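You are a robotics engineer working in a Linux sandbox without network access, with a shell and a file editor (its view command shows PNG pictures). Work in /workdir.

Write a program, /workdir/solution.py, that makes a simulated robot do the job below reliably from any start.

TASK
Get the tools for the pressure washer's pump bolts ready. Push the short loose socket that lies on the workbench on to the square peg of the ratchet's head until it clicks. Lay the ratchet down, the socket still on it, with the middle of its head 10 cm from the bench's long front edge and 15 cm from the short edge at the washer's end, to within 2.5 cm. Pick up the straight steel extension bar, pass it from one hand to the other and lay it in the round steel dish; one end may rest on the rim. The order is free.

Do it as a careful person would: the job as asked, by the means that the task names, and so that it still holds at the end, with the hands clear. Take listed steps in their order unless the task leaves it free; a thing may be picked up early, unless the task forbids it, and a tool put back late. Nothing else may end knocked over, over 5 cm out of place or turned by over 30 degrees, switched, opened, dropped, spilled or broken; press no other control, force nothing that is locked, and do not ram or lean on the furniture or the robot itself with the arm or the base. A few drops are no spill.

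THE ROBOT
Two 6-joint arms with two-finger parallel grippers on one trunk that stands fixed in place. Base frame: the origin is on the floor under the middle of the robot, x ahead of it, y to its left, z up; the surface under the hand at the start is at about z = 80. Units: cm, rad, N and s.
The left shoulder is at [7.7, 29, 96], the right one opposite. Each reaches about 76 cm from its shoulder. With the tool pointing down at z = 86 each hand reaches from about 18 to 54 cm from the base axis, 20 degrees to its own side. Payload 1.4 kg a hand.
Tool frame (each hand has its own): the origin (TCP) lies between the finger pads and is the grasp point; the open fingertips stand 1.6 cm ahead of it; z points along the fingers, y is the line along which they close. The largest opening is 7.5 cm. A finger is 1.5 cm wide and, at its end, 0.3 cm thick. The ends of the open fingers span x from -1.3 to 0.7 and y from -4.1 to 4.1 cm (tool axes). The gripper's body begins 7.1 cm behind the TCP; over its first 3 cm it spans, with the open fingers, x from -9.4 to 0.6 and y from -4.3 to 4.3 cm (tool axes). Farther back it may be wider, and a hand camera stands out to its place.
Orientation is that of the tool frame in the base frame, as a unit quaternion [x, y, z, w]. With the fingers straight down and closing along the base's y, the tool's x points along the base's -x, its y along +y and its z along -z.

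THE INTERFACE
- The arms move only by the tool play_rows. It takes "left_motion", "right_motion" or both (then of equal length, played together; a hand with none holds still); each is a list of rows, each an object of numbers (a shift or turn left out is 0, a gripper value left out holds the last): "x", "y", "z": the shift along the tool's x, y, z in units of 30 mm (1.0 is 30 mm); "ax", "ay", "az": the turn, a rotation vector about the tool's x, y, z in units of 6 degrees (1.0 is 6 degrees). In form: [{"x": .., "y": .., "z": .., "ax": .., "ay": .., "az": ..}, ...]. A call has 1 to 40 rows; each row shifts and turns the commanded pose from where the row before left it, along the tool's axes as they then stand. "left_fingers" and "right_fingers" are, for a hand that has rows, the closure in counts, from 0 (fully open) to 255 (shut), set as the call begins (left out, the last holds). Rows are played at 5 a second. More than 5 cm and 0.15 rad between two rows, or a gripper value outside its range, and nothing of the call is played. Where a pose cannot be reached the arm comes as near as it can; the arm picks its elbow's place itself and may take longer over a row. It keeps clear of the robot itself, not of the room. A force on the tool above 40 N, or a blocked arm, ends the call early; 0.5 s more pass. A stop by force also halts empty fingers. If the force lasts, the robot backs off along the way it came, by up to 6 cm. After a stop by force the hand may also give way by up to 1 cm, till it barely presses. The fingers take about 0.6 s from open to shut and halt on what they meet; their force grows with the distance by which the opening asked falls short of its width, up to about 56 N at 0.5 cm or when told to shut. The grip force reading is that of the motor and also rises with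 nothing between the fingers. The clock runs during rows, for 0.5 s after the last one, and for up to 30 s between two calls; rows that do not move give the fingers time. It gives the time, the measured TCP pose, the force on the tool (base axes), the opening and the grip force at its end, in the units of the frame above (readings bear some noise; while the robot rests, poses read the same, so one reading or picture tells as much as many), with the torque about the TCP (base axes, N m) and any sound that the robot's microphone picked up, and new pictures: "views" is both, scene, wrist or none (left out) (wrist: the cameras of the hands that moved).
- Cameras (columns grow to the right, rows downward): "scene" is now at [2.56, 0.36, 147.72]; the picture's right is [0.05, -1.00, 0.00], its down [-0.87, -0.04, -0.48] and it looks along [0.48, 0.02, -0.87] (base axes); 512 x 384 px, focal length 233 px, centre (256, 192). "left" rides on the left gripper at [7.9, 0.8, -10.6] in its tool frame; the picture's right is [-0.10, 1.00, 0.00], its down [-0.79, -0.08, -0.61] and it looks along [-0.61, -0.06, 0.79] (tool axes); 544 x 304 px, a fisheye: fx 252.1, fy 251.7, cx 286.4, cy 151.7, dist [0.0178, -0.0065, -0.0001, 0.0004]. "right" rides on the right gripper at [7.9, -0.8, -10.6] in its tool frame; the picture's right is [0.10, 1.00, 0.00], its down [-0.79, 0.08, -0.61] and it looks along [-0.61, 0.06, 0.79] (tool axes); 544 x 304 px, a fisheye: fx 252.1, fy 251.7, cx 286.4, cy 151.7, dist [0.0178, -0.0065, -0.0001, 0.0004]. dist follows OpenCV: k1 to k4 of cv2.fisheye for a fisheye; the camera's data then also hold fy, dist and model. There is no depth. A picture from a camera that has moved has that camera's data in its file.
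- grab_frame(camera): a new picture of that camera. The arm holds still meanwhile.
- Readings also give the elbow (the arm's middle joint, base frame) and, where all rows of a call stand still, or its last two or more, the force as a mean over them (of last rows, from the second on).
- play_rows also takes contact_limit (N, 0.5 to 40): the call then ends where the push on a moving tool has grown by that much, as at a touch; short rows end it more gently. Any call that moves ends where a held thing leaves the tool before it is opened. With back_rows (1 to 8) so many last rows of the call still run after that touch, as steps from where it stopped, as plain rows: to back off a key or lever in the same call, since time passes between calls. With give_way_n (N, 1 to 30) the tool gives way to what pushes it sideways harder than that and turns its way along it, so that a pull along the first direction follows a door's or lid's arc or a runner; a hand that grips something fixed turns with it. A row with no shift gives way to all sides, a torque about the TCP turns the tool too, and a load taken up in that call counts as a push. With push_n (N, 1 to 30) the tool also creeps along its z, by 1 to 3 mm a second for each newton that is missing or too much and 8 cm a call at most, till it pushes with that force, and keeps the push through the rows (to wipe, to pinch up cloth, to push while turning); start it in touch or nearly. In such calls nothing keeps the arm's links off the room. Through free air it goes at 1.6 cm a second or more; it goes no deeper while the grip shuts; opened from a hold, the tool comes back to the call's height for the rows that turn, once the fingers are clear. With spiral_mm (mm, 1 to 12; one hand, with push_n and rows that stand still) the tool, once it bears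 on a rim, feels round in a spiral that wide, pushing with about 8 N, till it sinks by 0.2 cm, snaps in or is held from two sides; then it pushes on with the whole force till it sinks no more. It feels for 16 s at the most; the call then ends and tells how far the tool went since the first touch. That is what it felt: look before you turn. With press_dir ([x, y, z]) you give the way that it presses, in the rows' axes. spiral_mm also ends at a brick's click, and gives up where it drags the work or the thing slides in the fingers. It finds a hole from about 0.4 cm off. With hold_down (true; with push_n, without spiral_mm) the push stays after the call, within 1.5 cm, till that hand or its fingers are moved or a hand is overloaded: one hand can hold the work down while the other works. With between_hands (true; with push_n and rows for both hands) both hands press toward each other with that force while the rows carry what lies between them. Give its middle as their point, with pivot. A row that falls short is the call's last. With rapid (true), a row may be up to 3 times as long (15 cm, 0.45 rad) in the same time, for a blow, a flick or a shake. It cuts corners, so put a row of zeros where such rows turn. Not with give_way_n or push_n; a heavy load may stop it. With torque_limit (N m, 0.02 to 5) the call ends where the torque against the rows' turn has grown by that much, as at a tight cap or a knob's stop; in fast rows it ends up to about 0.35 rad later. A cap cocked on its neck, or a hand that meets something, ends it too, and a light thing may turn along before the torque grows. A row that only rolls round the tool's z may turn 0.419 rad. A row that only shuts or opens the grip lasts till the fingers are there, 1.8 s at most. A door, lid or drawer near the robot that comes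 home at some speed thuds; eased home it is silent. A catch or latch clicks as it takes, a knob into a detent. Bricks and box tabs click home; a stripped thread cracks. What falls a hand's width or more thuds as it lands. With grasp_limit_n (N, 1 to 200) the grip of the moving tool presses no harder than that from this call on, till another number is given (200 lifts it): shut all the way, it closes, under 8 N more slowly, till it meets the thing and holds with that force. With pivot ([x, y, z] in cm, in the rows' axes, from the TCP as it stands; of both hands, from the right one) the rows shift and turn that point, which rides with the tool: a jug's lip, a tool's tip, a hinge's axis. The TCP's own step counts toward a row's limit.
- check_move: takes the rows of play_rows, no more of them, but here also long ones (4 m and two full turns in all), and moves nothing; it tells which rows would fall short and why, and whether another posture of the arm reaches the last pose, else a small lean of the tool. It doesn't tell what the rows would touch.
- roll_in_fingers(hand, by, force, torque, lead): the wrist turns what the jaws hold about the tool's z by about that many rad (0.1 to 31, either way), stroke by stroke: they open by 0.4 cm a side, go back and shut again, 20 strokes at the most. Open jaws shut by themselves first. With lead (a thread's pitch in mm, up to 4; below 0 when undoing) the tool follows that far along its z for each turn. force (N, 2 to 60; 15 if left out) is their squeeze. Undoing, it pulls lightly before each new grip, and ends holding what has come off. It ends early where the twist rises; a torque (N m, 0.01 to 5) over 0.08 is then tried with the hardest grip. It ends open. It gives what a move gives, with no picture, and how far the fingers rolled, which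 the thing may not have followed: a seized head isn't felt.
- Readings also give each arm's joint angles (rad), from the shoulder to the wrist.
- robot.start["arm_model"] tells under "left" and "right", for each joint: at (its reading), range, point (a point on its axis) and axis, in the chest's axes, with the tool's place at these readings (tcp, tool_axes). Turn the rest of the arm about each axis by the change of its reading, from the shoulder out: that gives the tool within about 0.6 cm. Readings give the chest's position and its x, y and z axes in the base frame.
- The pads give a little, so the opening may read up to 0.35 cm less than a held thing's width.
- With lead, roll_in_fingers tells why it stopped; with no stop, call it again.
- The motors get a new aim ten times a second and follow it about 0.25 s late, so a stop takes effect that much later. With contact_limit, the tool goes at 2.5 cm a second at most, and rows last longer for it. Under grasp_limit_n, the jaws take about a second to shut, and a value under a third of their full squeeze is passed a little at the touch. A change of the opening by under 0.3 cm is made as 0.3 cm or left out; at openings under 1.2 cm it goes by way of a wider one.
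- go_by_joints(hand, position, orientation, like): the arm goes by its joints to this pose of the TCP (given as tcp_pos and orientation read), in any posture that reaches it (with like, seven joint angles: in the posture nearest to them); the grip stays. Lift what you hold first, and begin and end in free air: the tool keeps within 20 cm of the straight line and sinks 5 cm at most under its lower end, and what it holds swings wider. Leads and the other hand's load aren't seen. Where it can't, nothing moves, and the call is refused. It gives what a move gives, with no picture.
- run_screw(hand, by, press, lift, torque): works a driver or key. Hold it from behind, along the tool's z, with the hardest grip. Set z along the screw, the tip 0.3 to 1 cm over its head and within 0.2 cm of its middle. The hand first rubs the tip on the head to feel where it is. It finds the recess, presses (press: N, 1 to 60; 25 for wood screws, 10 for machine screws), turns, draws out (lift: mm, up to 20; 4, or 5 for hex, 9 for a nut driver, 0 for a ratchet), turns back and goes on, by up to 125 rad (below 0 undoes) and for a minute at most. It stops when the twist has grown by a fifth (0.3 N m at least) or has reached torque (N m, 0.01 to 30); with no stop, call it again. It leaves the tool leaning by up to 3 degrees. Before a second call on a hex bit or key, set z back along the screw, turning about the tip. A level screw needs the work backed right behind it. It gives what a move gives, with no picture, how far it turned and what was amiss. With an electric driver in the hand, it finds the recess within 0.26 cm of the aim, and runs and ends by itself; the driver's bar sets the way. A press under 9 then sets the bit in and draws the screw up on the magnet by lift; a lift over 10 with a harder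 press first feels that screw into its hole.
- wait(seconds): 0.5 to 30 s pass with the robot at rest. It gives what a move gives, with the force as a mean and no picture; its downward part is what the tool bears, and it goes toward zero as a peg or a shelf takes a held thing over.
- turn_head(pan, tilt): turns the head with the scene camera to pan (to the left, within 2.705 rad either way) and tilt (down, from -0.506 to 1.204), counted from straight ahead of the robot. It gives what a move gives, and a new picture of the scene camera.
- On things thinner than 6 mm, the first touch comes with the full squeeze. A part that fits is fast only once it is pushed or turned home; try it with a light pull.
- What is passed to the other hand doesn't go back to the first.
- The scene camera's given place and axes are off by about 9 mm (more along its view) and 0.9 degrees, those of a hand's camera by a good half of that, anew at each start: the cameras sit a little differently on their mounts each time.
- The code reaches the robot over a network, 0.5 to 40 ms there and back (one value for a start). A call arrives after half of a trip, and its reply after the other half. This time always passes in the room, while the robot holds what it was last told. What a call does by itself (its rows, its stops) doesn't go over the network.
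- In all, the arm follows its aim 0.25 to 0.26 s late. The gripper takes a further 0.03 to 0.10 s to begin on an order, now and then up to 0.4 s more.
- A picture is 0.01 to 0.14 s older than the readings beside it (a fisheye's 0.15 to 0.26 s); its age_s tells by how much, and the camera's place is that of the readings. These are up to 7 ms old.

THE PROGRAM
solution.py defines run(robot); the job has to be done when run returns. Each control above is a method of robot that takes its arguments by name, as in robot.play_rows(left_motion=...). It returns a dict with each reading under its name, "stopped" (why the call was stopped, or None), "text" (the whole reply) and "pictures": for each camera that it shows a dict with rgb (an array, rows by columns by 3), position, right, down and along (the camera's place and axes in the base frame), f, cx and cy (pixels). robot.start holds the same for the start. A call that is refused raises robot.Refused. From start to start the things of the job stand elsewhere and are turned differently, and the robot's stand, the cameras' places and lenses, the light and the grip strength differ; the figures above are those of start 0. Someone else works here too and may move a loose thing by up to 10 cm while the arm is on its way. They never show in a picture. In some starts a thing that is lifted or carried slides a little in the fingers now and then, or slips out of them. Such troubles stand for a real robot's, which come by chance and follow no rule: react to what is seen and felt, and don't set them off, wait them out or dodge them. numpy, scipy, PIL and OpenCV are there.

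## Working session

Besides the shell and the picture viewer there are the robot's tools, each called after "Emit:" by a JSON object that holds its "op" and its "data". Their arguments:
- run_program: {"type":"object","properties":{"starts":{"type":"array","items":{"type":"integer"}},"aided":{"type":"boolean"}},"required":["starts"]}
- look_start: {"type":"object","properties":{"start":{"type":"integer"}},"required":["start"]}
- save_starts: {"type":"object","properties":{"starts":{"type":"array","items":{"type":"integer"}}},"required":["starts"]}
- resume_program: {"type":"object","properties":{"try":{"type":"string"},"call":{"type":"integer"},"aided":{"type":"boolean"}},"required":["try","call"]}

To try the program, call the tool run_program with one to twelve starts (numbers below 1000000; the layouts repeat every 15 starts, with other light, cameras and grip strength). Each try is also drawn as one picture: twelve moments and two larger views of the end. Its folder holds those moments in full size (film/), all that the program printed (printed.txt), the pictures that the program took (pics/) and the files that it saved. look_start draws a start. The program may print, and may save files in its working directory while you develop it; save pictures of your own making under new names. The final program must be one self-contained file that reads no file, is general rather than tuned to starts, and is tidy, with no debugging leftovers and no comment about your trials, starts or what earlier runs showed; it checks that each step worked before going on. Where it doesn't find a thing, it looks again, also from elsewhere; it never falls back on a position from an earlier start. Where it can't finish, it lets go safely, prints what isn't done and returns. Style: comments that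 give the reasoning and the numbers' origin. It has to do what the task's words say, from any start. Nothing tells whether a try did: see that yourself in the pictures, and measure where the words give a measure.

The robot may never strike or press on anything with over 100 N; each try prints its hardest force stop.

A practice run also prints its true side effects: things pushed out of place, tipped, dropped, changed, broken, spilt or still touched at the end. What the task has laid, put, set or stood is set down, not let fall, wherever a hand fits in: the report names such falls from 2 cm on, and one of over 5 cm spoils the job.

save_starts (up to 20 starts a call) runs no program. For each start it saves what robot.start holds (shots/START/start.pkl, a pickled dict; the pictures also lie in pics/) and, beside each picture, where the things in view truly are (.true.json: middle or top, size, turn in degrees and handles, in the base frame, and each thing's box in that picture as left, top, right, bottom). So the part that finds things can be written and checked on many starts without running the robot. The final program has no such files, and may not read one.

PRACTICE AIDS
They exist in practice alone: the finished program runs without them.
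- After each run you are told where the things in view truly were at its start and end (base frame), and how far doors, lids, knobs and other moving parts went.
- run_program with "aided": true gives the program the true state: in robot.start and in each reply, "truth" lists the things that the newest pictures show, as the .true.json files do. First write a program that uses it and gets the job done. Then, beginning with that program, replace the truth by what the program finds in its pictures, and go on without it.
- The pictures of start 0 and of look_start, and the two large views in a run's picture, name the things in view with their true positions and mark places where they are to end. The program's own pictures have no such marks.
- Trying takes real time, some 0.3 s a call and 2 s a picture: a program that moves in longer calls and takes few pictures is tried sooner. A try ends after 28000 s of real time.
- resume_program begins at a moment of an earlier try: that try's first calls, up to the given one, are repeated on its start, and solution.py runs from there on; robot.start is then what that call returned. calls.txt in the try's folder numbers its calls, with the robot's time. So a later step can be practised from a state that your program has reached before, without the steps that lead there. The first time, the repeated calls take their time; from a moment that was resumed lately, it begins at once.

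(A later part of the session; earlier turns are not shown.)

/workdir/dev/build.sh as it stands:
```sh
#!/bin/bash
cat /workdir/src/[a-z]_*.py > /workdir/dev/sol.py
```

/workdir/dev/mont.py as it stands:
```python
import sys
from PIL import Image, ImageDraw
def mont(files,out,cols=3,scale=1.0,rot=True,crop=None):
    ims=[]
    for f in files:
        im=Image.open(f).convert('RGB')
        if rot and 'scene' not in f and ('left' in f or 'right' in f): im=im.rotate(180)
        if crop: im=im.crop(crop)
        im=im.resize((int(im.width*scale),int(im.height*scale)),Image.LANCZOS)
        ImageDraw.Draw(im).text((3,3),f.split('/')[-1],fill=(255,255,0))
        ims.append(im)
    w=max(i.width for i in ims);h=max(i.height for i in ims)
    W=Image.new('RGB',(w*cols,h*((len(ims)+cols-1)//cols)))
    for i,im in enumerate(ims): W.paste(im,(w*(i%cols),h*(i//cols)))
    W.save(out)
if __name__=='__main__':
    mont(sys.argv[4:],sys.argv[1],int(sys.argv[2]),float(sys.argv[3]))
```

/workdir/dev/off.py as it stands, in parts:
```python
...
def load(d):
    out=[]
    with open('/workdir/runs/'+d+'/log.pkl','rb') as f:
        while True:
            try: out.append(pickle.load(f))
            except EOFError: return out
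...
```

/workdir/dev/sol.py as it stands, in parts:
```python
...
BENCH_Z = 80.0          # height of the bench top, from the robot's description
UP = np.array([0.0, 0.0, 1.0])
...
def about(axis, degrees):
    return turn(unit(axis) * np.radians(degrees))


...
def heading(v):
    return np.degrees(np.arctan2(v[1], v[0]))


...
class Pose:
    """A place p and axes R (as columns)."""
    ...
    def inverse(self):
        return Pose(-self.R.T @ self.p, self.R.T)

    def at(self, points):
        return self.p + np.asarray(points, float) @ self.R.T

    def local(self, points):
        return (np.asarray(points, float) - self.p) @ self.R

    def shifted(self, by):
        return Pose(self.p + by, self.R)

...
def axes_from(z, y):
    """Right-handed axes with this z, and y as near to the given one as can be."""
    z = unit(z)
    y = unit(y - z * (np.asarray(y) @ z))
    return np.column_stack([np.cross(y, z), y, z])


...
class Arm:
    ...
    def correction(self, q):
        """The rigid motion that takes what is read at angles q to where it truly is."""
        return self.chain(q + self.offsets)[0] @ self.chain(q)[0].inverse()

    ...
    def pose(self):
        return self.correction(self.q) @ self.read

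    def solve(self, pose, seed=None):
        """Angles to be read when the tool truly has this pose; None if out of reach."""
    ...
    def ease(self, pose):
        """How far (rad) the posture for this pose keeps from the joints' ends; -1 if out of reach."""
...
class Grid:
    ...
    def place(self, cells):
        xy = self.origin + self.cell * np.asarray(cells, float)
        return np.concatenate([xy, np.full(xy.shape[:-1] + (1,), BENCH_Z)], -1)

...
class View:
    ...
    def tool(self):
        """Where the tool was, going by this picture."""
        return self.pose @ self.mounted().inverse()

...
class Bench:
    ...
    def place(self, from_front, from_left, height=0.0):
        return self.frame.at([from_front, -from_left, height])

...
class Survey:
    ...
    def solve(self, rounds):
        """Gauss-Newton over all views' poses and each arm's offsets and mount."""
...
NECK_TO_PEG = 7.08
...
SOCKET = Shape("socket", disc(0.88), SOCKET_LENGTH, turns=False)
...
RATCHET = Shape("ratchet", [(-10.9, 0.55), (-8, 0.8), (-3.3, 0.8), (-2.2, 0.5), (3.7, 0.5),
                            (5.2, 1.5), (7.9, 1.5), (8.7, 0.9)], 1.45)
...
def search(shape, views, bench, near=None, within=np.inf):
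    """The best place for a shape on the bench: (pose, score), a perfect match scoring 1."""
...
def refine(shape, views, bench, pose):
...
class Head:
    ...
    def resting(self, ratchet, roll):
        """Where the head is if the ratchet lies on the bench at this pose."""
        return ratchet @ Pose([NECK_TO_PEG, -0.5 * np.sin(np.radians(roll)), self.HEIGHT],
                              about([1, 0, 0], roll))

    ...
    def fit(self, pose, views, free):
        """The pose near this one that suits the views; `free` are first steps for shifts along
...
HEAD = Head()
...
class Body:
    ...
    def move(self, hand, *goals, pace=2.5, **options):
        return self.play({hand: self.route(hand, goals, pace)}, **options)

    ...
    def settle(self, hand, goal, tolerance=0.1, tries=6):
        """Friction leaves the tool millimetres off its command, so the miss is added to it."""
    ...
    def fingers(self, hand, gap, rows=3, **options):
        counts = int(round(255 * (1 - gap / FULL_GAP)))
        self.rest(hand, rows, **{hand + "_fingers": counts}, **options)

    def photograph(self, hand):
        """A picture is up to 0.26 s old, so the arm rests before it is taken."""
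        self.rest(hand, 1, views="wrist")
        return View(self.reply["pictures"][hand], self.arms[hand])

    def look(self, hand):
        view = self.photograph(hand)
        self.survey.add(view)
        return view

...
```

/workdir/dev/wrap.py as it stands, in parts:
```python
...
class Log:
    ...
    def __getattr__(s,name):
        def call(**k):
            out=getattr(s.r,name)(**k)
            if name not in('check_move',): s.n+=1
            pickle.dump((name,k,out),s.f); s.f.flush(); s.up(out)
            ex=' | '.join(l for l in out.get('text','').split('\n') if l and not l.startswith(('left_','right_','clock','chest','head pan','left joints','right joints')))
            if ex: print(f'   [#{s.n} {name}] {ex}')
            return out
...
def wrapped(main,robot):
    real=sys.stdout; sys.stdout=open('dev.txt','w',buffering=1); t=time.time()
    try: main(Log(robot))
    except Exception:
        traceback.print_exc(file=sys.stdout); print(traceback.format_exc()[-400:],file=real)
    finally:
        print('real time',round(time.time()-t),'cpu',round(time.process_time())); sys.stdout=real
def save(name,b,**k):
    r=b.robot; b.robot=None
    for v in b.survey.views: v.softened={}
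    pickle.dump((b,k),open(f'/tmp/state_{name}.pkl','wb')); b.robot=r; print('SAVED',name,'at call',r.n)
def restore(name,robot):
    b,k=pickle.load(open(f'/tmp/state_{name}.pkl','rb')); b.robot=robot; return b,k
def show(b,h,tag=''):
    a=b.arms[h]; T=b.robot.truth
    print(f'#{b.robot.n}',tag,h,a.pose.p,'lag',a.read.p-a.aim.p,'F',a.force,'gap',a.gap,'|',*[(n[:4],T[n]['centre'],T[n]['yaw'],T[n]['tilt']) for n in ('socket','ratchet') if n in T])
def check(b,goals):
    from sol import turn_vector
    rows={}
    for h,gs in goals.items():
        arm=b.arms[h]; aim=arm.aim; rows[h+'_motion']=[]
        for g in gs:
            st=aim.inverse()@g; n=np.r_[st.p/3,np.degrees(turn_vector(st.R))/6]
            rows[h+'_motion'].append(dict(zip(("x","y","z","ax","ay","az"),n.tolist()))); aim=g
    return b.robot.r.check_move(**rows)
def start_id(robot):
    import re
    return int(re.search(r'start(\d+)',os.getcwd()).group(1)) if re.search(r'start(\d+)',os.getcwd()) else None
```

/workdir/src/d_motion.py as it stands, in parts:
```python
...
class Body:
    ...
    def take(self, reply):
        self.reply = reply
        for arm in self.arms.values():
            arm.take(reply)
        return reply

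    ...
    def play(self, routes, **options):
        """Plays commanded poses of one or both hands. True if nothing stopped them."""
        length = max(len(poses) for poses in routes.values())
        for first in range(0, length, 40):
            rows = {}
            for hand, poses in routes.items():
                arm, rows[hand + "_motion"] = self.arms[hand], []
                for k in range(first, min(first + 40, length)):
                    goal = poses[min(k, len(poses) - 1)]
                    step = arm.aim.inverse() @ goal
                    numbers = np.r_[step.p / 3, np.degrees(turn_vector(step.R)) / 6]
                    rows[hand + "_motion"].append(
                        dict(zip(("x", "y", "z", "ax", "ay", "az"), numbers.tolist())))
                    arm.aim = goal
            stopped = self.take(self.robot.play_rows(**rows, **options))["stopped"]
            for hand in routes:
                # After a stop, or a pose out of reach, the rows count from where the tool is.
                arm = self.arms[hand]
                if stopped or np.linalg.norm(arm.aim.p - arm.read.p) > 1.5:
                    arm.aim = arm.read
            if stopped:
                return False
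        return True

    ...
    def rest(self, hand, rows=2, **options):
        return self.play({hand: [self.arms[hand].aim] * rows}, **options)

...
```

Emit:
{"op": "run_program", "data": {"starts": [8,7,3,10], "aided": true}}

```text
start 8: the program ran to its end; ended at 60 s after 43 calls; force stops 0; side effects: none; picture: runs/009_start8/film.png
truly, at the start (base frame, cm): ratchet middle [45.1, 4.1, 81.6], turned -90.0 degrees; workbench top [73.2, -47.4, 80.0], turned -90.0 degrees; extension bar middle [36.8, -18.8, 80.7], turned -91.0 degrees; steel parts dish middle [54.0, -17.0, 82.1], turned -90.0 degrees; socket middle [40.0, 0.0, 81.3], turned -90.0 degrees; pump bolt middle [69.5, 13.8, 80.6], turned -138.0 degrees; right washer wheel middle [73.5, -16.4, 95.3], turned to 0.0 degrees (shut 0.0, open 360.0)
truly, at the end (base frame, cm): ratchet middle [45.1, 4.1, 81.6], turned -90.0 degrees; workbench top [73.2, -47.4, 80.0], turned -90.0 degrees; extension bar middle [36.8, -18.8, 80.7], turned -91.0 degrees; steel parts dish middle [54.0, -17.0, 82.1], turned -90.0 degrees; spanner middle [62.5, -47.0, 80.4], turned -86.0 degrees
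truly, parts that move: right washer wheel turns from 0 (shut) to 360 (open) degrees: 0 at the start, 0 to 0 on the way, 0 at the end

start 7: the program ran to its end; ended at 59 s after 43 calls; force stops 0; side effects: none; picture: runs/009_start7/film.png
truly, at the start (base frame, cm): ratchet middle [55.9, 6.1, 81.6], turned -90.0 degrees; workbench top [78.2, -47.4, 80.0], turned -90.0 degrees; extension bar middle [41.8, -18.8, 80.7], turned -91.0 degrees; steel parts dish middle [59.0, -17.0, 82.1], turned -90.0 degrees; socket middle [45.0, 0.0, 81.3], turned -90.0 degrees
truly, at the end (base frame, cm): ratchet middle [55.9, 6.1, 81.6], turned -90.0 degrees; workbench top [78.2, -47.4, 80.0], turned -90.0 degrees; extension bar middle [41.8, -18.8, 80.7], turned -91.0 degrees; steel parts dish middle [59.0, -17.0, 82.1], turned -90.0 degrees
truly, parts that move: right washer wheel turns from 0 (shut) to 360 (open) degrees: 0 at the start, 0 to 0 on the way, 0 at the end; right engine lug slides from 0 (shut) to 0 (open) mm: 0 at the start, 0 to 0 on the way, 0 at the end; old pump inlet nut turns from 0 (shut) to 360 (open) degrees: -0 at the start, -0 to -0 on the way, -0 at the end

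start 3: the program ran to its end; ended at 60 s after 43 calls; force stops 0; side effects: none; picture: runs/009_start3/film.png
truly, at the start (base frame, cm): ratchet middle [52.5, -0.6, 81.6], turned -90.0 degrees; workbench top [78.2, -52.4, 80.0], turned -90.0 degrees; extension bar middle [41.8, -23.8, 80.7], turned -91.0 degrees; steel parts dish middle [59.0, -22.0, 82.1], turned -90.0 degrees; socket middle [45.0, -5.0, 81.3], turned -90.0 degrees
truly, at the end (base frame, cm): ratchet middle [52.5, -0.6, 81.6], turned -90.0 degrees; workbench top [78.2, -52.4, 80.0], turned -90.0 degrees; extension bar middle [41.8, -23.8, 80.7], turned -91.0 degrees; steel parts dish middle [59.0, -22.0, 82.1], turned -90.0 degrees
truly, parts that move: right washer wheel turns from 0 (shut) to 360 (open) degrees: 0 at the start, 0 to 0 on the way, 0 at the end

start 10: the program ran to its end; ended at 59 s after 43 calls; force stops 0; side effects: none; picture: runs/009_start10/film.png
truly, at the start (base frame, cm): ratchet middle [45.2, 14.8, 81.6], turned -90.0 degrees; workbench top [73.2, -42.3, 80.0], turned -90.0 degrees; extension bar middle [36.9, -13.8, 80.7], turned -91.0 degrees; steel parts dish middle [54.0, -12.0, 82.1], turned -90.0 degrees; socket middle [40.0, 5.0, 81.3], turned -90.0 degrees; pump bolt middle [69.5, 18.8, 80.6], turned -138.0 degrees
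truly, at the end (base frame, cm): ratchet middle [45.2, 14.8, 81.6], turned -90.0 degrees; workbench top [73.2, -42.3, 80.0], turned -90.0 degrees; extension bar middle [36.9, -13.8, 80.7], turned -91.0 degrees; steel parts dish middle [54.0, -12.0, 82.1], turned -90.0 degrees; socket middle [40.0, 5.0, 81.3], turned -90.0 degrees; spanner middle [62.5, -42.0, 80.4], turned -86.0 degrees
truly, parts that move: right washer wheel turns from 0 (shut) to 360 (open) degrees: 0 at the start, 0 to 0 on the way, 0 at the end; old pump inlet nut turns from 0 (shut) to 360 (open) degrees: -0 at the start, -0 to -0 on the way, -0 at the end
```

```bash
cd /workdir; cat runs/009_start8/dev.txt | cut -c1-500; ls /tmp/state*; for s in 7 3 10; do grep SAVED runs/009_start$s/dev.txt; done; tail -18 runs/009_start8/calls.txt
```

```text
/workdir/runs/009_start8
SAVED c_451_41 at call 28
7 15 0.5 10.7 right hand would fall short: row 3 (row 3: the arm would meet the other arm; short by 4.9 cm and 0.0 rad; another posture of the arm reaches the last pose)
7 25 0.58 0.8 right hand would fall short: row 3 (row 3: the arm would meet the other arm; short by 0.9 cm and 0.0 rad; another posture of the arm reaches the last pose)
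7 35 0.65 0.2 every row is in reach
8.5 15 0.53 0.3 right hand would fall short: row 3 (row 3: the arm would meet the other arm; short by 2.6 cm and 0.0 rad; another posture of the arm reaches the last pose)
8.5 25 0.6 0.2 every row is in reach
8.5 35 0.66 0.3 every row is in reach
10 15 0.55 0.4 right hand would fall short: row 3 (row 3: the arm would meet the other arm; short by 1.0 cm and 0.0 rad; another posture of the arm reaches the last pose)
10 25 0.62 0.3 every row is in reach
10 35 0.68 0.2 every row is in reach
12 15 0.58 0.2 every row is in reach
12 25 0.64 0.3 every row is in reach
12 35 0.69 0.3 every row is in reach
14 15 0.61 0.2 every row is in reach
14 25 0.66 0.2 every row is in reach
14 35 0.71 0.3 every row is in reach
dict_keys(['stopped', 'text', 'every row is in reach', 'truth', 'pictures'])
real time 106 cpu 13
/tmp/state_a.pkl
/tmp/state_c_451_41.pkl
/tmp/state_c_452_148.pkl
/tmp/state_c_525_-6.pkl
/tmp/state_c_559_61.pkl
SAVED c_559_61 at call 28
SAVED c_525_-6 at call 28
SAVED c_452_148 at call 28
26 44.5 s play_rows
27 45.2 s play_rows
28 48.0 s play_rows
29 59.6 s check_move
30 59.6 s check_move
31 59.6 s check_move
32 59.7 s check_move
33 59.7 s check_move
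34 59.7 s check_move
35 59.7 s check_move
36 59.7 s check_move
37 59.7 s check_move
38 59.7 s check_move
39 59.7 s check_move
40 59.7 s check_move
41 59.8 s check_move
42 59.8 s check_move
43 59.8 s check_move
```

```bash
cd /workdir; sed -i "s/if name not in('check_move',): s.n+=1/s.n+=1/; s/return b.robot.r.check_move/return b.robot.check_move/" dev/wrap.py
cat >> dev/wrap.py <<'EOF'
CAL={8:'c_451_41',7:'c_559_61',3:'c_525_-6',10:'c_452_148'}
EOF
cat > dev/exp.py <<'EOF'
from sol import *
def tip_depth(R,gap):
    corners=np.array([[x,s*(gap/2+0.3),1.6] for x in (-0.6,0.6) for s in (-1,1)])
    return -(corners@R.T)[:,2].min()
def rod_grasp(point,way,lean,tilt,gap,margin=0.15):
    """fingers lean toward way; tilt rolls about way"""
    z=np.sin(np.radians(lean))*way-np.cos(np.radians(lean))*UP
    R=about(way,tilt)@axes_from(z,np.cross(UP,way))
    t=(BENCH_Z+tip_depth(R,gap)+margin-point[2])/-R[2,2]
    return Pose(point-t*R[:,2],R)
EOF
cat > solution.py <<'EOF'
import sys; sys.path.insert(0,'/workdir/dev')
from sol import *
from wrap import *
from exp import *
def main(robot):
    b,k=restore(CAL[start_id(robot)],robot); s=b.survey; h='right'; arm=b.arms[h]; L=b.arms['left']; robot.n=28
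    rat,_=search(RATCHET,s.views,s.bench); sock,_=search(SOCKET,s.views,s.bench); print(rat.p,sock.p)
    R=b.lean(h,0,0); G=Pose(sock.p+2.45*UP,R)
    b.move(h,G.shifted(5*UP)); v=b.look(h)
    sock,sc=refine(SOCKET,[v],s.bench,sock); print(sock.p,sc); G=Pose(sock.p+2.45*UP,R)
    b.fingers(h,4.0); b.move(h,G.shifted(0.2*UP),pace=1.0); print(b.settle(h,G)); show(b,h)
    b.fingers(h,0,rows=5,views='wrist'); show(b,h)
    inhand=arm.pose.inverse()@Pose(sock.p,arm.pose.R); print('inhand',inhand.p); inhand.p[1]=0
    b.move(h,G.shifted(5*UP),G.shifted([-1,-9,5]),pace=1.0); b.look(h); show(b,h)
    R=b.lean('left',20,20,0); b.move('left',Pose(rat.p-R@[1.5,0,8],R)); v=b.look('left')
    rat,sc=refine(RATCHET,[v],s.bench,rat); print('rat',rat.p,heading(rat.R[:,0]),sc)
    H=HEAD.resting(rat,23); way=rat.R[:,0]
    G=rod_grasp(rat.at([NECK_TO_PEG-8.7,0,1.2]),way,35,14,2.6); print('G',G.p,G.R,L.ease(G))
    b.move('left',G.shifted(5*UP)); b.fingers('left',2.6); b.look('left')
    b.move('left',G.shifted(0.4*UP),pace=0.8); print(b.settle('left',G)); b.look('left'); show(b,'left')
    b.fingers('left',0,rows=5,views='wrist'); show(b,'left')
    held=L.pose.inverse()@H
    W=Pose(s.bench.place(7,31,2.2),about(UP,-75)); print('W',W.p,L.ease(W@held.inverse()))
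    b.move('left',G.shifted(2.5*UP),pace=0.8); b.look('left'); show(b,'left')
    P=W@held.inverse()
    b.move('left',P.shifted(2*UP),pace=1.0); b.look('left'); show(b,'left')
    save('b',b,held=held,W=W,inhand=inhand)
    for dz in (1.0,0.5,0.2,-0.1,-0.4):
        b.move('left',P.shifted(dz*UP),pace=0.3); b.settle('left',P.shifted(dz*UP),tries=1); b.photograph('left'); show(b,'left',dz); print((L.pose@held).p, b.reply['left_moment'])
    H=L.pose@held; vs=[]
    for loc,lean in [((2,0,6),(30,15,10)),((1,0,6),(15,0,0))]:
        R=b.lean(h,*lean); P=Pose(H.p-R@np.array(loc),R); b.move(h,P); vs.append(b.look(h))
    H2,sc=HEAD.fit(H,vs,[.1,.1,.1,3,2]); print('head',H.p,H2.p,H2.R,sc)
    save('c',b,held=held,H=H2,inhand=inhand)
def run(robot): wrapped(main,robot)
EOF
```

```text
(no output)
```

Emit:
{"op": "resume_program", "data": {"try": "009_start8", "call": 28, "aided": true}}

```text
start 8: the program ran to its end; ended at 124 s after 49 calls; force stops 0; side effects: ratchet is still touched; socket is still touched; picture: runs/010_start8/film.png
truly, at the start (base frame, cm): ratchet middle [45.1, 4.1, 81.6], turned -90.0 degrees; workbench top [73.2, -47.4, 80.0], turned -90.0 degrees; extension bar middle [36.8, -18.8, 80.7], turned -91.0 degrees; steel parts dish middle [54.0, -17.0, 82.1], turned -90.0 degrees; socket middle [40.0, 0.0, 81.3], turned -90.0 degrees; pump bolt middle [69.5, 13.8, 80.6], turned -138.0 degrees; right washer wheel middle [73.5, -16.4, 95.3], turned to 0.0 degrees (shut 0.0, open 360.0)
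truly, at the end (base frame, cm): ratchet middle [36.6, 4.9, 81.7], turned -74.0 degrees; workbench top [73.2, -47.4, 80.0], turned -90.0 degrees; extension bar middle [36.8, -18.8, 80.7], turned -91.0 degrees; steel parts dish middle [54.0, -17.0, 82.1], turned -90.0 degrees; socket middle [39.8, -2.8, 87.5], turned -74.0 degrees; pump bolt middle [69.5, 13.8, 80.6], turned -138.0 degrees; right washer wheel middle [73.5, -16.4, 95.3], turned to 0.0 degrees (shut 0.0, open 360.0)
truly, parts that move: right washer wheel turns from 0 (shut) to 360 (open) degrees: 0 at the start, 0 to 0 on the way, 0 at the end; old pump inlet nut turns from 0 (shut) to 360 (open) degrees: -0 at the start, -0 to -0 on the way, -0 at the end
```

```bash
cd /workdir; cat runs/010_start8/dev.txt | cut -c1-400; ls runs/010_start8/pics | grep png | tr '\n' ' '; python3 dev/mont.py /tmp/m0.png 3 1.0 $(ls runs/010_start8/pics/*t.png | tail -14 | grep -v xx | sed -n '1,7p;11,14p') $(ls runs/010_start8/film/* | tail -1)
```

```text
[46.32  2.74 80.  ] [41.12 -0.26 80.  ]
[41.07 -0.29 80.  ] 0.7727948110493923
0.15180697804877344
#38  right [41.16 -0.42 82.45] lag [-0.04 -0.1  -0.57] F [10.8  8.3 -0.4] gap 4.0 | ('sock', [40.0, 0.0, 81.3], -90.0, 0) ('ratc', [45.1, 4.1, 81.6], -90.0, 23)
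#39  right [41.06 -0.37 82.4 ] lag [-0.13 -0.05 -0.62] F [4.3 3.2 0.7] gap 1.86 | ('sock', [40.0, 0.0, 81.4], -90.0, 0) ('ratc', [45.1, 4.1, 81.6], -90.0, 23)
inhand [0.   0.07 2.4 ]
#41  right [39.75 -9.08 87.1 ] lag [-0.3   0.2  -0.35] F [ 4.6  2.3 -1.3] gap 1.86 | ('sock', [38.6, -8.6, 86.2], -90.0, 1) ('ratc', [45.1, 4.1, 81.6], -90.0, 23)
   [#42 play_rows] left hand out of reach, approached as far as the arm can: row 17 (row 17: the arm would meet the other arm; short by 0.9 cm and 0.017 rad)
rat [46.23  2.52 80.  ] -91.00000000000001 0.7198716259719715
G [46.03  4.82 82.14] [[ 0.15  0.97  0.19]
 [ 0.82 -0.02 -0.58]
 [-0.56  0.24 -0.79]] 0.6884130290129914
0.08318183509730233
#53  left [46.01  4.84 82.08] lag [ 0.15 -0.14 -0.08] F [-1.5  1.9  1.4] gap 2.58 | ('sock', [38.6, -8.7, 86.2], -90.0, 1) ('ratc', [45.1, 4.1, 81.6], -90.0, 23)
#54  left [46.14  4.71 82.22] lag [ 0.28 -0.27  0.05] F [-1.2  0.5  0.4] gap 1.15 | ('sock', [38.6, -8.7, 86.2], -90.0, 1) ('ratc', [45.0, 4.2, 81.6], -91.0, 20)
W [39.67 -3.65 82.2 ] 0.761686698807872
#56  left [45.27  5.22 82.54] lag [-0.01  0.01 -0.01] F [ 1.   1.1 -4.3] gap 1.15 | ('sock', [38.6, -8.7, 86.2], -90.0, 1) ('ratc', [44.2, 4.8, 81.8], -91.0, 17)
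#58  left [38.03  5.63 84.55] lag [0.61 0.28 0.17] F [ 3.1 -0.9 -2.8] gap 1.15 | ('sock', [38.6, -8.7, 86.2], -90.0, 1) ('ratc', [37.0, 5.2, 83.9], -74.0, 2)
SAVED b at call 58
#61 1.0 left [37.58  5.38 83.66] lag [0.66 0.22 0.95] F [ 0.2 -0.2 -1.5] gap 1.15 | ('sock', [38.6, -8.7, 86.2], -90.0, 1) ('ratc', [36.6, 4.9, 83.1], -74.0, 3)
[39.85 -3.61 83.48] [0.12, 0.03, -0.02]
#64 0.5 left [37.73  5.34 83.27] lag [0.59 0.02 0.99] F [-0.5  0.5 -0.2] gap 1.15 | ('sock', [38.6, -8.7, 86.2], -90.0, 1) ('ratc', [36.7, 4.8, 82.7], -74.0, 3)
[40.01 -3.65 83.14] [0.06, 0.06, 0.01]
#67 0.2 left [37.69  5.38 83.11] lag [0.5  0.12 1.06] F [-0.6  0.3 -0.8] gap 1.15 | ('sock', [38.7, -8.7, 86.3], -90.0, 1) ('ratc', [36.7, 4.9, 82.5], -74.0, 3)
[39.96 -3.62 82.96] [0.1, 0.05, 0.01]
#70 -0.1 left [37.66  5.45 82.56] lag [0.55 0.12 0.89] F [-1.1  1.3 -0.5] gap 1.15 | ('sock', [38.7, -8.7, 86.3], -90.0, 1) ('ratc', [36.6, 4.9, 81.9], -74.0, 3)
[39.93 -3.54 82.37] [0.08, 0.02, 0.02]
#73 -0.4 left [37.72  5.39 82.36] lag [0.59 0.11 0.81] F [-1.3 -0.1 -1.9] gap 1.15 | ('sock', [38.7, -8.8, 86.3], -90.0, 1) ('ratc', [36.6, 4.9, 81.7], -74.0, 3)
[40.   -3.6  82.18] [0.08, 0.05, 0.04]
head [40.   -3.6  82.18] [39.89 -3.3  82.32] [[ 0.28  0.96  0.05]
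 [-0.96  0.28  0.01]
 [ 0.   -0.05  1.  ]] 1.106904
SAVED c at call 77
real time 147 cpu 15
039_right.png 049_right.png 052_right.png 055_left.png 059_left.png 067_left.png 068_left.png 071_left.png 074_left.png 077_left.png 081_left.png 084_left.png 088_left.png 091_left.png 094_right.png 096_right.png 
```

View /tmp/m0.png

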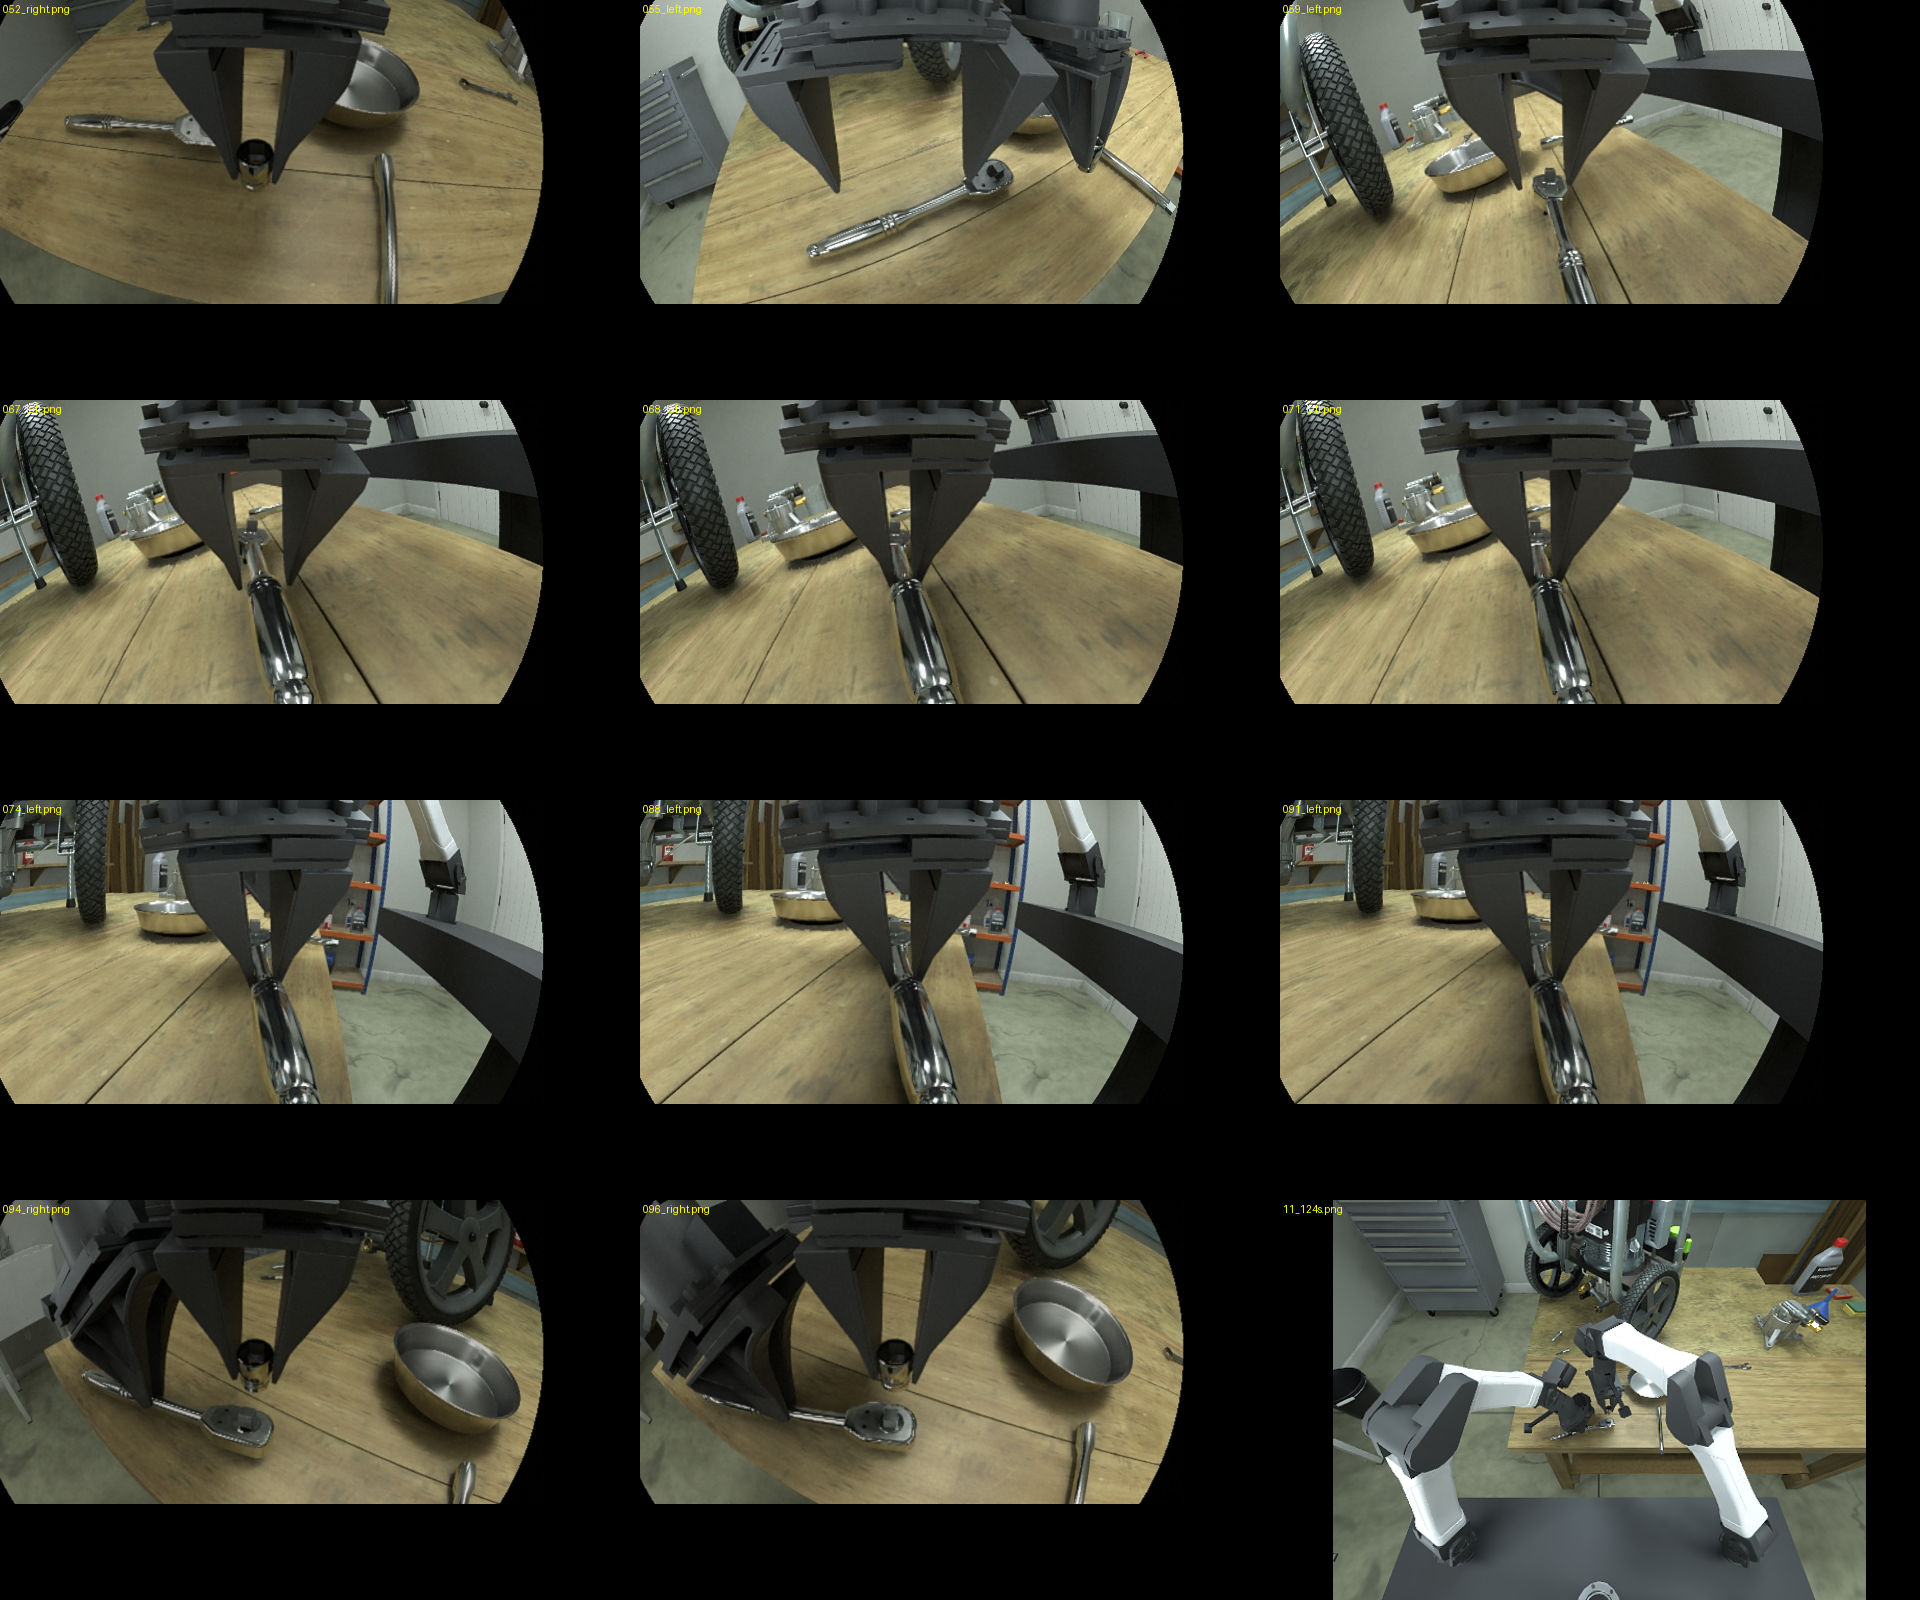

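```bash
cd /workdir; python3 - <<'EOF'
import re
p='src/d_motion.py'; s=open(p).read()
old=s[s.index("            stopped = self.take(self.robot.play_rows"):s.index("            if stopped:\n                return False")]
new='''            reply = self.take(self.robot.play_rows(**rows, **options))
            stopped = reply["stopped"]
            for hand in routes:
                # After a stop, or a pose out of reach, the rows count from where the tool is.
                if stopped or f"{hand} hand out of reach" in reply["text"]:
                    self.arms[hand].aim = self.arms[hand].read
'''
s=s.replace(old,new); open(p,'w').write(s)
EOF
dev/build.sh
cat > solution.py <<'EOF'
import sys; sys.path.insert(0,'/workdir/dev')
from sol import *
from wrap import *
from exp import *
def main(robot):
    b,k=restore('c',robot); s=b.survey; h='right'; arm=b.arms[h]; L=b.arms['left']; robot.n=77
    held,H,inhand=k['held'],k['H'],k['inhand']
    held=L.pose.inverse()@H
    for i in range(3):
        b.play({'left':[L.aim.shifted(-0.3*UP),L.aim.shifted(-0.6*UP)]},views='wrist'); show(b,'left'); print((L.pose@held).p,(L.pose@held).R[2],b.reply['left_moment'])
    H=L.pose@held; vs=[b.look(h)]
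    for loc,lean in [((2,0,5),(35,15,0))]:
        R=b.lean(h,*lean); P=Pose(H.p-R@np.array(loc),R); b.move(h,P); vs.append(b.look(h))
    H2,sc=HEAD.fit(H,vs,[.1,.1,.1,3,2]); print('head',H.p,H2.p,H2.R,sc); H=H2
    Ri=axes_from(-H.R[:,2],-H.R[:,0])
    def at(z): return Pose(H.at([0,0,z]),Ri)@inhand.inverse()
    b.move(h,at(3.5)); b.move(h,at(HEAD.PEG_TOP+0.6),pace=0.7); print(b.settle(h,at(HEAD.PEG_TOP+0.4),0.07)); v=b.look(h); show(b,h)
    print('socket in head',H.local((arm.pose@inhand).p), 'by view',H.local((v.tool@inhand).p))
    save('d',b,H=H,inhand=inhand,held=L.pose.inverse()@H)
    b.rest(h,5,push_n=20,spiral_mm=4,views='both'); show(b,h); show(b,'left'); print('socket in head',H.local((arm.pose@inhand).p))
    print(b.reply['text'])
def run(robot): wrapped(main,robot)
EOF
```

```text
(no output)
```

Emit:
{"op": "resume_program", "data": {"try": "010_start8", "call": 77, "aided": true}}

```text
start 8: the program ran to its end; ended at 131 s after 6 calls; force stops 0; side effects: ratchet is still touched; socket is still touched; picture: runs/011_start8/film.png
truly, at the start (base frame, cm): ratchet middle [45.1, 4.1, 81.6], turned -90.0 degrees; workbench top [73.2, -47.4, 80.0], turned -90.0 degrees; extension bar middle [36.8, -18.8, 80.7], turned -91.0 degrees; steel parts dish middle [54.0, -17.0, 82.1], turned -90.0 degrees; socket middle [40.0, 0.0, 81.3], turned -90.0 degrees; pump bolt middle [69.5, 13.8, 80.6], turned -138.0 degrees; right washer wheel middle [73.5, -16.4, 95.3], turned to 0.0 degrees (shut 0.0, open 360.0)
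truly, at the end (base frame, cm): ratchet middle [37.3, 4.3, 81.6], turned -75.0 degrees; workbench top [73.2, -47.4, 80.0], turned -90.0 degrees; extension bar middle [36.8, -18.8, 80.7], turned -91.0 degrees; steel parts dish middle [54.0, -17.0, 82.1], turned -90.0 degrees; socket middle [40.9, -2.9, 86.5], turned -58.0 degrees; pump bolt middle [69.5, 13.8, 80.6], turned -138.0 degrees; right washer wheel middle [73.5, -16.4, 95.3], turned to 0.0 degrees (shut 0.0, open 360.0)
truly, parts that move: right washer wheel turns from 0 (shut) to 360 (open) degrees: 0 at the start, 0 to 0 on the way, 0 at the end; old pump inlet nut turns from 0 (shut) to 360 (open) degrees: -0 at the start, -0 to -0 on the way, -0 at the end; right engine lug slides from 0 (shut) to 0 (open) mm: 0 at the start, 0 to 0 on the way, 0 at the end
; v=b.look(h); show(b,h)
    ~~~~~~^^^^^^^^^^^
  File "/workdir/dev/sol.py", line 782, in move
    return self.play({hand: self.route(hand, goals, pace)}, **options)
                            ~~~~~~~~~~^^^^^^^^^^^^^^^^^^^
  File "/workdir/dev/sol.py", line 752, in route
    raise Setback(f"the {hand} hand cannot reach {pose.p.round(1)}")
sol.Setback: the right hand cannot reach [40.8 -3.6 88.2]
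```

```bash
cd /workdir; cat runs/011_start8/dev.txt | cut -c1-400 | head -20; python3 - <<'EOF'
import sys; sys.path.insert(0,'/workdir/dev')
from off import *
L=load('011_start8'); print(L[0][2]['arm_model']['right']['range'])
for n,k,r in L: print(n,r['right_joint angles'],r['left_joint angles'])
b,k=pickle.load(open('/tmp/state_c.pkl','rb')); a=b.arms['right']; print(a.offsets)
for p in ([40.8,-3.6,88.2],[40.8,-3.6,84.8],[36,-4,88],[45,-4,88],[45,-9,88],[45,-9,85]):
    print(p,[ (a.solve(Pose(p,b.lean('right',15,pit,0)),a.home)) for pit in (-3,0,5,10)])
EOF
```

```text
#78  left [37.97  5.13 82.37] lag [ 0.87 -0.13  1.41] F [-1.2  1.4  1.6] gap 1.15 | ('sock', [39.9, -2.7, 87.5], -74.0, 1) ('ratc', [37.0, 4.7, 81.7], -75.0, 4)
[40.17 -3.55 82.46] [ 0.01 -0.04  1.  ] [0.09, 0.03, 0.0]
#79  left [38.21  4.91 82.27] lag [ 1.11 -0.35  1.9 ] F [-2.4  1.2  3.1] gap 1.15 | ('sock', [39.9, -2.7, 87.5], -74.0, 1) ('ratc', [37.2, 4.4, 81.7], -75.0, 4)
[40.39 -3.77 82.49] [ 0.03 -0.03  1.  ] [0.01, 0.01, 0.06]
#80  left [38.22  4.83 82.24] lag [ 1.13 -0.43  2.46] F [0.4 1.7 7.2] gap 1.15 | ('sock', [39.8, -2.7, 87.5], -74.0, 1) ('ratc', [37.3, 4.3, 81.6], -75.0, 4)
[40.4  -3.85 82.47] [ 0.03 -0.03  1.  ] [0.33, -0.02, -0.07]
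head [40.4  -3.85 82.47] [40.42 -3.89 82.27] [[ 0.24  0.97  0.06]
 [-0.97  0.24  0.04]
 [ 0.03 -0.07  1.  ]] 1.2636333
Traceback (most recent call last):
  File "/workdir/dev/wrap.py", line 20, in wrapped
    try: main(Log(robot))
         ~~~~^^^^^^^^^^^^
  File "solution.py", line 17, in main
    b.move(h,at(3.5)); b.move(h,at(HEAD.PEG_TOP+0.6),pace=0.7); print(b.settle(h,at(HEAD.PEG_TOP+0.4),0.07)); v=b.look(h); show(b,h)
    ~~~~~~^^^^^^^^^^^
  File "/workdir/dev/sol.py", line 782, in move
    return self.play({hand: self.route(hand, goals, pace)}, **options)
                            ~~~~~~~~~~^^^^^^^^^^^^^^^^^^^
  File "/workdir/dev/sol.py", line 752, in route
[[-2.58309, 3.01942], [-1.53589, 2.05949], [0.0, 0.0], [0.03491, 3.05433], [-1.53589, 1.53589], [0.03491, 3.10669], [-2.05949, 2.05949]]
start [0.632, 0.904, 0.0, 0.897, 1.37, 1.581, 0.419] [0.508, 0.452, 0.0, 1.969, 0.389, 1.045, -0.651]
play_rows [0.632, 0.904, 0.0, 0.897, 1.37, 1.581, 0.419] [0.508, 0.456, 0.0, 1.974, 0.363, 1.044, -0.651]
play_rows [0.632, 0.904, 0.0, 0.897, 1.37, 1.581, 0.419] [0.508, 0.461, 0.0, 1.974, 0.344, 1.035, -0.651]
play_rows [0.632, 0.904, 0.0, 0.897, 1.37, 1.581, 0.419] [0.508, 0.463, 0.0, 1.976, 0.339, 1.035, -0.649]
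play_rows [0.632, 0.904, 0.0, 0.897, 1.37, 1.581, 0.419] [0.508, 0.463, 0.0, 1.976, 0.337, 1.035, -0.649]
play_rows [0.714, 0.71, 0.0, 1.274, 0.991, 1.761, 0.171] [0.508, 0.463, 0.0, 1.976, 0.337, 1.033, -0.649]
play_rows [0.714, 0.71, 0.0, 1.274, 0.991, 1.761, 0.171] [0.508, 0.463, 0.0, 1.976, 0.337, 1.033, -0.649]
[-0.01  0.   -0.   -0.03 -0.   -0.07]
[40.8, -3.6, 88.2] [array([0.61, 0.96, 0.82, 1.44, 1.54, 0.41]), array([0.62, 0.89, 0.93, 1.35, 1.57, 0.42]), array([0.64, 0.8 , 1.09, 1.22, 1.62, 0.43]), array([0.66, 0.72, 1.22, 1.1 , 1.68, 0.45])]
[40.8, -3.6, 84.8] [array([0.61, 0.96, 0.94, 1.31, 1.54, 0.41]), array([0.62, 0.91, 1.04, 1.23, 1.57, 0.42]), array([0.64, 0.82, 1.19, 1.1 , 1.62, 0.43]), array([0.66, 0.74, 1.31, 0.98, 1.68, 0.45])]
[36, -4, 88] [array([0.67, 0.74, 1.23, 1.26, 1.54, 0.46]), array([0.68, 0.69, 1.29, 1.19, 1.57, 0.47]), array([0.7 , 0.62, 1.4 , 1.09, 1.63, 0.49]), array([0.72, 0.55, 1.5 , 0.99, 1.69, 0.51])]
[45, -4, 88] [None, None, array([0.58, 0.99, 0.74, 1.37, 1.62, 0.38]), array([0.6 , 0.88, 0.95, 1.2 , 1.67, 0.39])]
[45, -9, 88] [array([0.47, 1.02, 0.7 , 1.5 , 1.55, 0.27]), array([0.48, 0.94, 0.85, 1.39, 1.57, 0.28]), array([0.5 , 0.83, 1.04, 1.23, 1.61, 0.29]), array([0.51, 0.74, 1.19, 1.09, 1.66, 0.3 ])]
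[45, -9, 85] [array([0.47, 1.02, 0.83, 1.37, 1.55, 0.27]), array([0.48, 0.95, 0.96, 1.27, 1.57, 0.28]), array([0.5 , 0.85, 1.13, 1.12, 1.61, 0.29]), array([0.51, 0.76, 1.27, 0.99, 1.66, 0.3 ])]
```

```bash
cd /workdir; python3 - <<'EOF'
s=open('solution.py').read()
s=s.replace("""    for i in range(3):
        b.play({'left':[L.aim.shifted(-0.3*UP),L.aim.shifted(-0.6*UP)]},views='wrist'); show(b,'left'); print((L.pose@held).p,(L.pose@held).R[2],b.reply['left_moment'])
""","""    aim=L.correction(L.q)@L.aim
    G=Pose(aim.p,about(H.R[:,0],12)@aim.R)
    b.move('left',G,G.shifted(-1.2*UP),pace=0.6,views='wrist'); show(b,'left')
""")
open('solution.py','w').write(s)
EOF
```

```text
(no output)
```

Emit:
{"op": "resume_program", "data": {"try": "010_start8", "call": 77, "aided": true}}

```text
start 8: the program ran to its end; ended at 161 s after 14 calls; force stops 0; side effects: ratchet is still touched; socket is still touched; picture: runs/012_start8/film.png
truly, at the start (base frame, cm): ratchet middle [45.1, 4.1, 81.6], turned -90.0 degrees; workbench top [73.2, -47.4, 80.0], turned -90.0 degrees; extension bar middle [36.8, -18.8, 80.7], turned -91.0 degrees; steel parts dish middle [54.0, -17.0, 82.1], turned -90.0 degrees; socket middle [40.0, 0.0, 81.3], turned -90.0 degrees; pump bolt middle [69.5, 13.8, 80.6], turned -138.0 degrees; right washer wheel middle [73.5, -16.4, 95.3], turned to 0.0 degrees (shut 0.0, open 360.0)
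truly, at the end (base frame, cm): ratchet middle [37.0, 4.3, 81.6], turned -75.0 degrees; workbench top [73.2, -47.4, 80.0], turned -90.0 degrees; extension bar middle [36.8, -18.8, 80.7], turned -91.0 degrees; steel parts dish middle [54.0, -17.0, 82.1], turned -90.0 degrees; socket middle [38.7, -3.6, 84.5], turned -76.0 degrees; pump bolt middle [69.5, 13.8, 80.6], turned -138.0 degrees; right washer wheel middle [73.5, -16.4, 95.3], turned to 0.0 degrees (shut 0.0, open 360.0)
truly, parts that move: right washer wheel turns from 0 (shut) to 360 (open) degrees: 0 at the start, 0 to 0 on the way, 0 at the end
```

```bash
cd /workdir; cat runs/012_start8/dev.txt | cut -c1-400 | head -60
```

```text
#78  left [37.8   4.75 82.24] lag [ 0.67 -0.5   1.89] F [ 0.9 -0.6  4.4] gap 1.15 | ('sock', [39.9, -2.7, 87.5], -74.0, 1) ('ratc', [36.9, 4.3, 81.6], -75.0, 6)
head [39.97 -3.94 82.43] [39.97 -3.94 82.26] [[ 0.25  0.97 -0.05]
 [-0.97  0.25  0.02]
 [ 0.03  0.04  1.  ]] 1.3786237
0.28003600637172793
#90  right [39.75 -3.94 85.99] lag [-0.04 -0.07 -0.27] F [ 2.2  1.9 -0.6] gap 1.86 | ('sock', [38.7, -3.6, 85.0], -76.0, 3) ('ratc', [37.0, 4.3, 81.6], -75.0, 6)
socket in head [ 0.05 -0.08  1.34] by view [ 0.   -0.09  1.3 ]
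SAVED d at call 90
   [#91 play_rows] the right tool went since the first touch: [-0.02, 0.03, -0.03]
#91  right [39.59 -3.84 85.35] lag [-0.2   0.03 -0.95] F [ 2.   1.9 12. ] gap 1.86 | ('sock', [38.7, -3.6, 84.5], -76.0, 5) ('ratc', [37.0, 4.3, 81.6], -75.0, 6)
#91  left [37.9   4.73 82.23] lag [ 0.79 -0.5   1.87] F [0.1 1.  4. ] gap 1.15 | ('sock', [38.7, -3.6, 84.5], -76.0, 5) ('ratc', [37.0, 4.3, 81.6], -75.0, 6)
socket in head [-0.13 -0.14  0.7 ]
clock: 160.6
left_tcp_pos: [36.92, 5.48, 81.85]
left_orientation: [0.584, 0.752, -0.179, 0.247]
left_contact_force: [0.1, 1.0, 4.0]
left_mean force: [0.04, 0.68, 3.92]
left_moment: [0.16, 0.19, -0.03]
left_finger_gap: 1.15
left_grip_force: 60.1
left_joint angles: [0.572, 0.374, 0.0, 2.129, 0.143, 1.182, -0.648]
left_elbow: [15.79, 23.7, 120.6]
right_tcp_pos: [38.62, -3.84, 85.48]
right_orientation: [-0.096, 0.995, -0.013, 0.024]
right_contact_force: [2.0, 1.9, 12.0]
right_mean force: [-0.39, -0.76, 9.32]
right_moment: [-0.06, -0.11, -0.01]
right_finger_gap: 1.86
right_grip_force: 60.0
right_joint angles: [0.648, 0.773, 0.0, 1.246, 1.096, 1.62, 0.456]
right_elbow: [22.29, -17.7, 114.91]
right joints allow a turn about the tool's z of: [1.571, -0.524]
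the right tool went since the first touch: [-0.02, 0.03, -0.03]
chest position: [-0.03, 0.0, 96.0]
chest axes: [[1.0, 0.0, 0.0002], [0.0, 1.0, 0.0], [-0.0002, 0.0, 1.0]]
head pan, tilt: [0.002, 1.0]
real time 76 cpu 4
```

```bash
cd /workdir; cat > solution.py <<'EOF'
import sys; sys.path.insert(0,'/workdir/dev')
from sol import *
from wrap import *
from exp import *
def main(robot):
    b,k=restore('d',robot); s=b.survey; h='right'; arm=b.arms[h]; L=b.arms['left']; robot.n=90
    held,H,inhand=k['held'],k['H'],k['inhand']
    for f in (4,8,12,16,20,25,30):
        b.rest(h,8,push_n=f,views='wrist'); show(b,h,f); print('socket in head',H.local((arm.pose@inhand).p),b.reply['right_mean force'])
    print(b.reply['text'])
def run(robot): wrapped(main,robot)
EOF
```

```text
(no output)
```

Emit:
{"op": "resume_program", "data": {"try": "012_start8", "call": 90, "aided": true}}

```text
start 8: the program ran to its end; ended at 156 s after 7 calls; force stops 0; side effects: ratchet is still touched; socket is still touched; picture: runs/013_start8/film.png
truly, at the start (base frame, cm): ratchet middle [45.1, 4.1, 81.6], turned -90.0 degrees; workbench top [73.2, -47.4, 80.0], turned -90.0 degrees; extension bar middle [36.8, -18.8, 80.7], turned -91.0 degrees; steel parts dish middle [54.0, -17.0, 82.1], turned -90.0 degrees; socket middle [40.0, 0.0, 81.3], turned -90.0 degrees; pump bolt middle [69.5, 13.8, 80.6], turned -138.0 degrees; right washer wheel middle [73.5, -16.4, 95.3], turned to 0.0 degrees (shut 0.0, open 360.0)
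truly, at the end (base frame, cm): ratchet middle [37.0, 4.3, 81.6], turned -75.0 degrees; workbench top [73.2, -47.4, 80.0], turned -90.0 degrees; extension bar middle [36.8, -18.8, 80.7], turned -91.0 degrees; steel parts dish middle [54.0, -17.0, 82.1], turned -90.0 degrees; socket middle [37.9, -3.9, 83.6], turned -75.0 degrees; pump bolt middle [69.5, 13.8, 80.6], turned -138.0 degrees; right washer wheel middle [73.5, -16.4, 95.3], turned to 0.0 degrees (shut 0.0, open 360.0)
truly, parts that move: right washer wheel turns from 0 (shut) to 360 (open) degrees: 0 at the start, 0 to 0 on the way, 0 at the end
```

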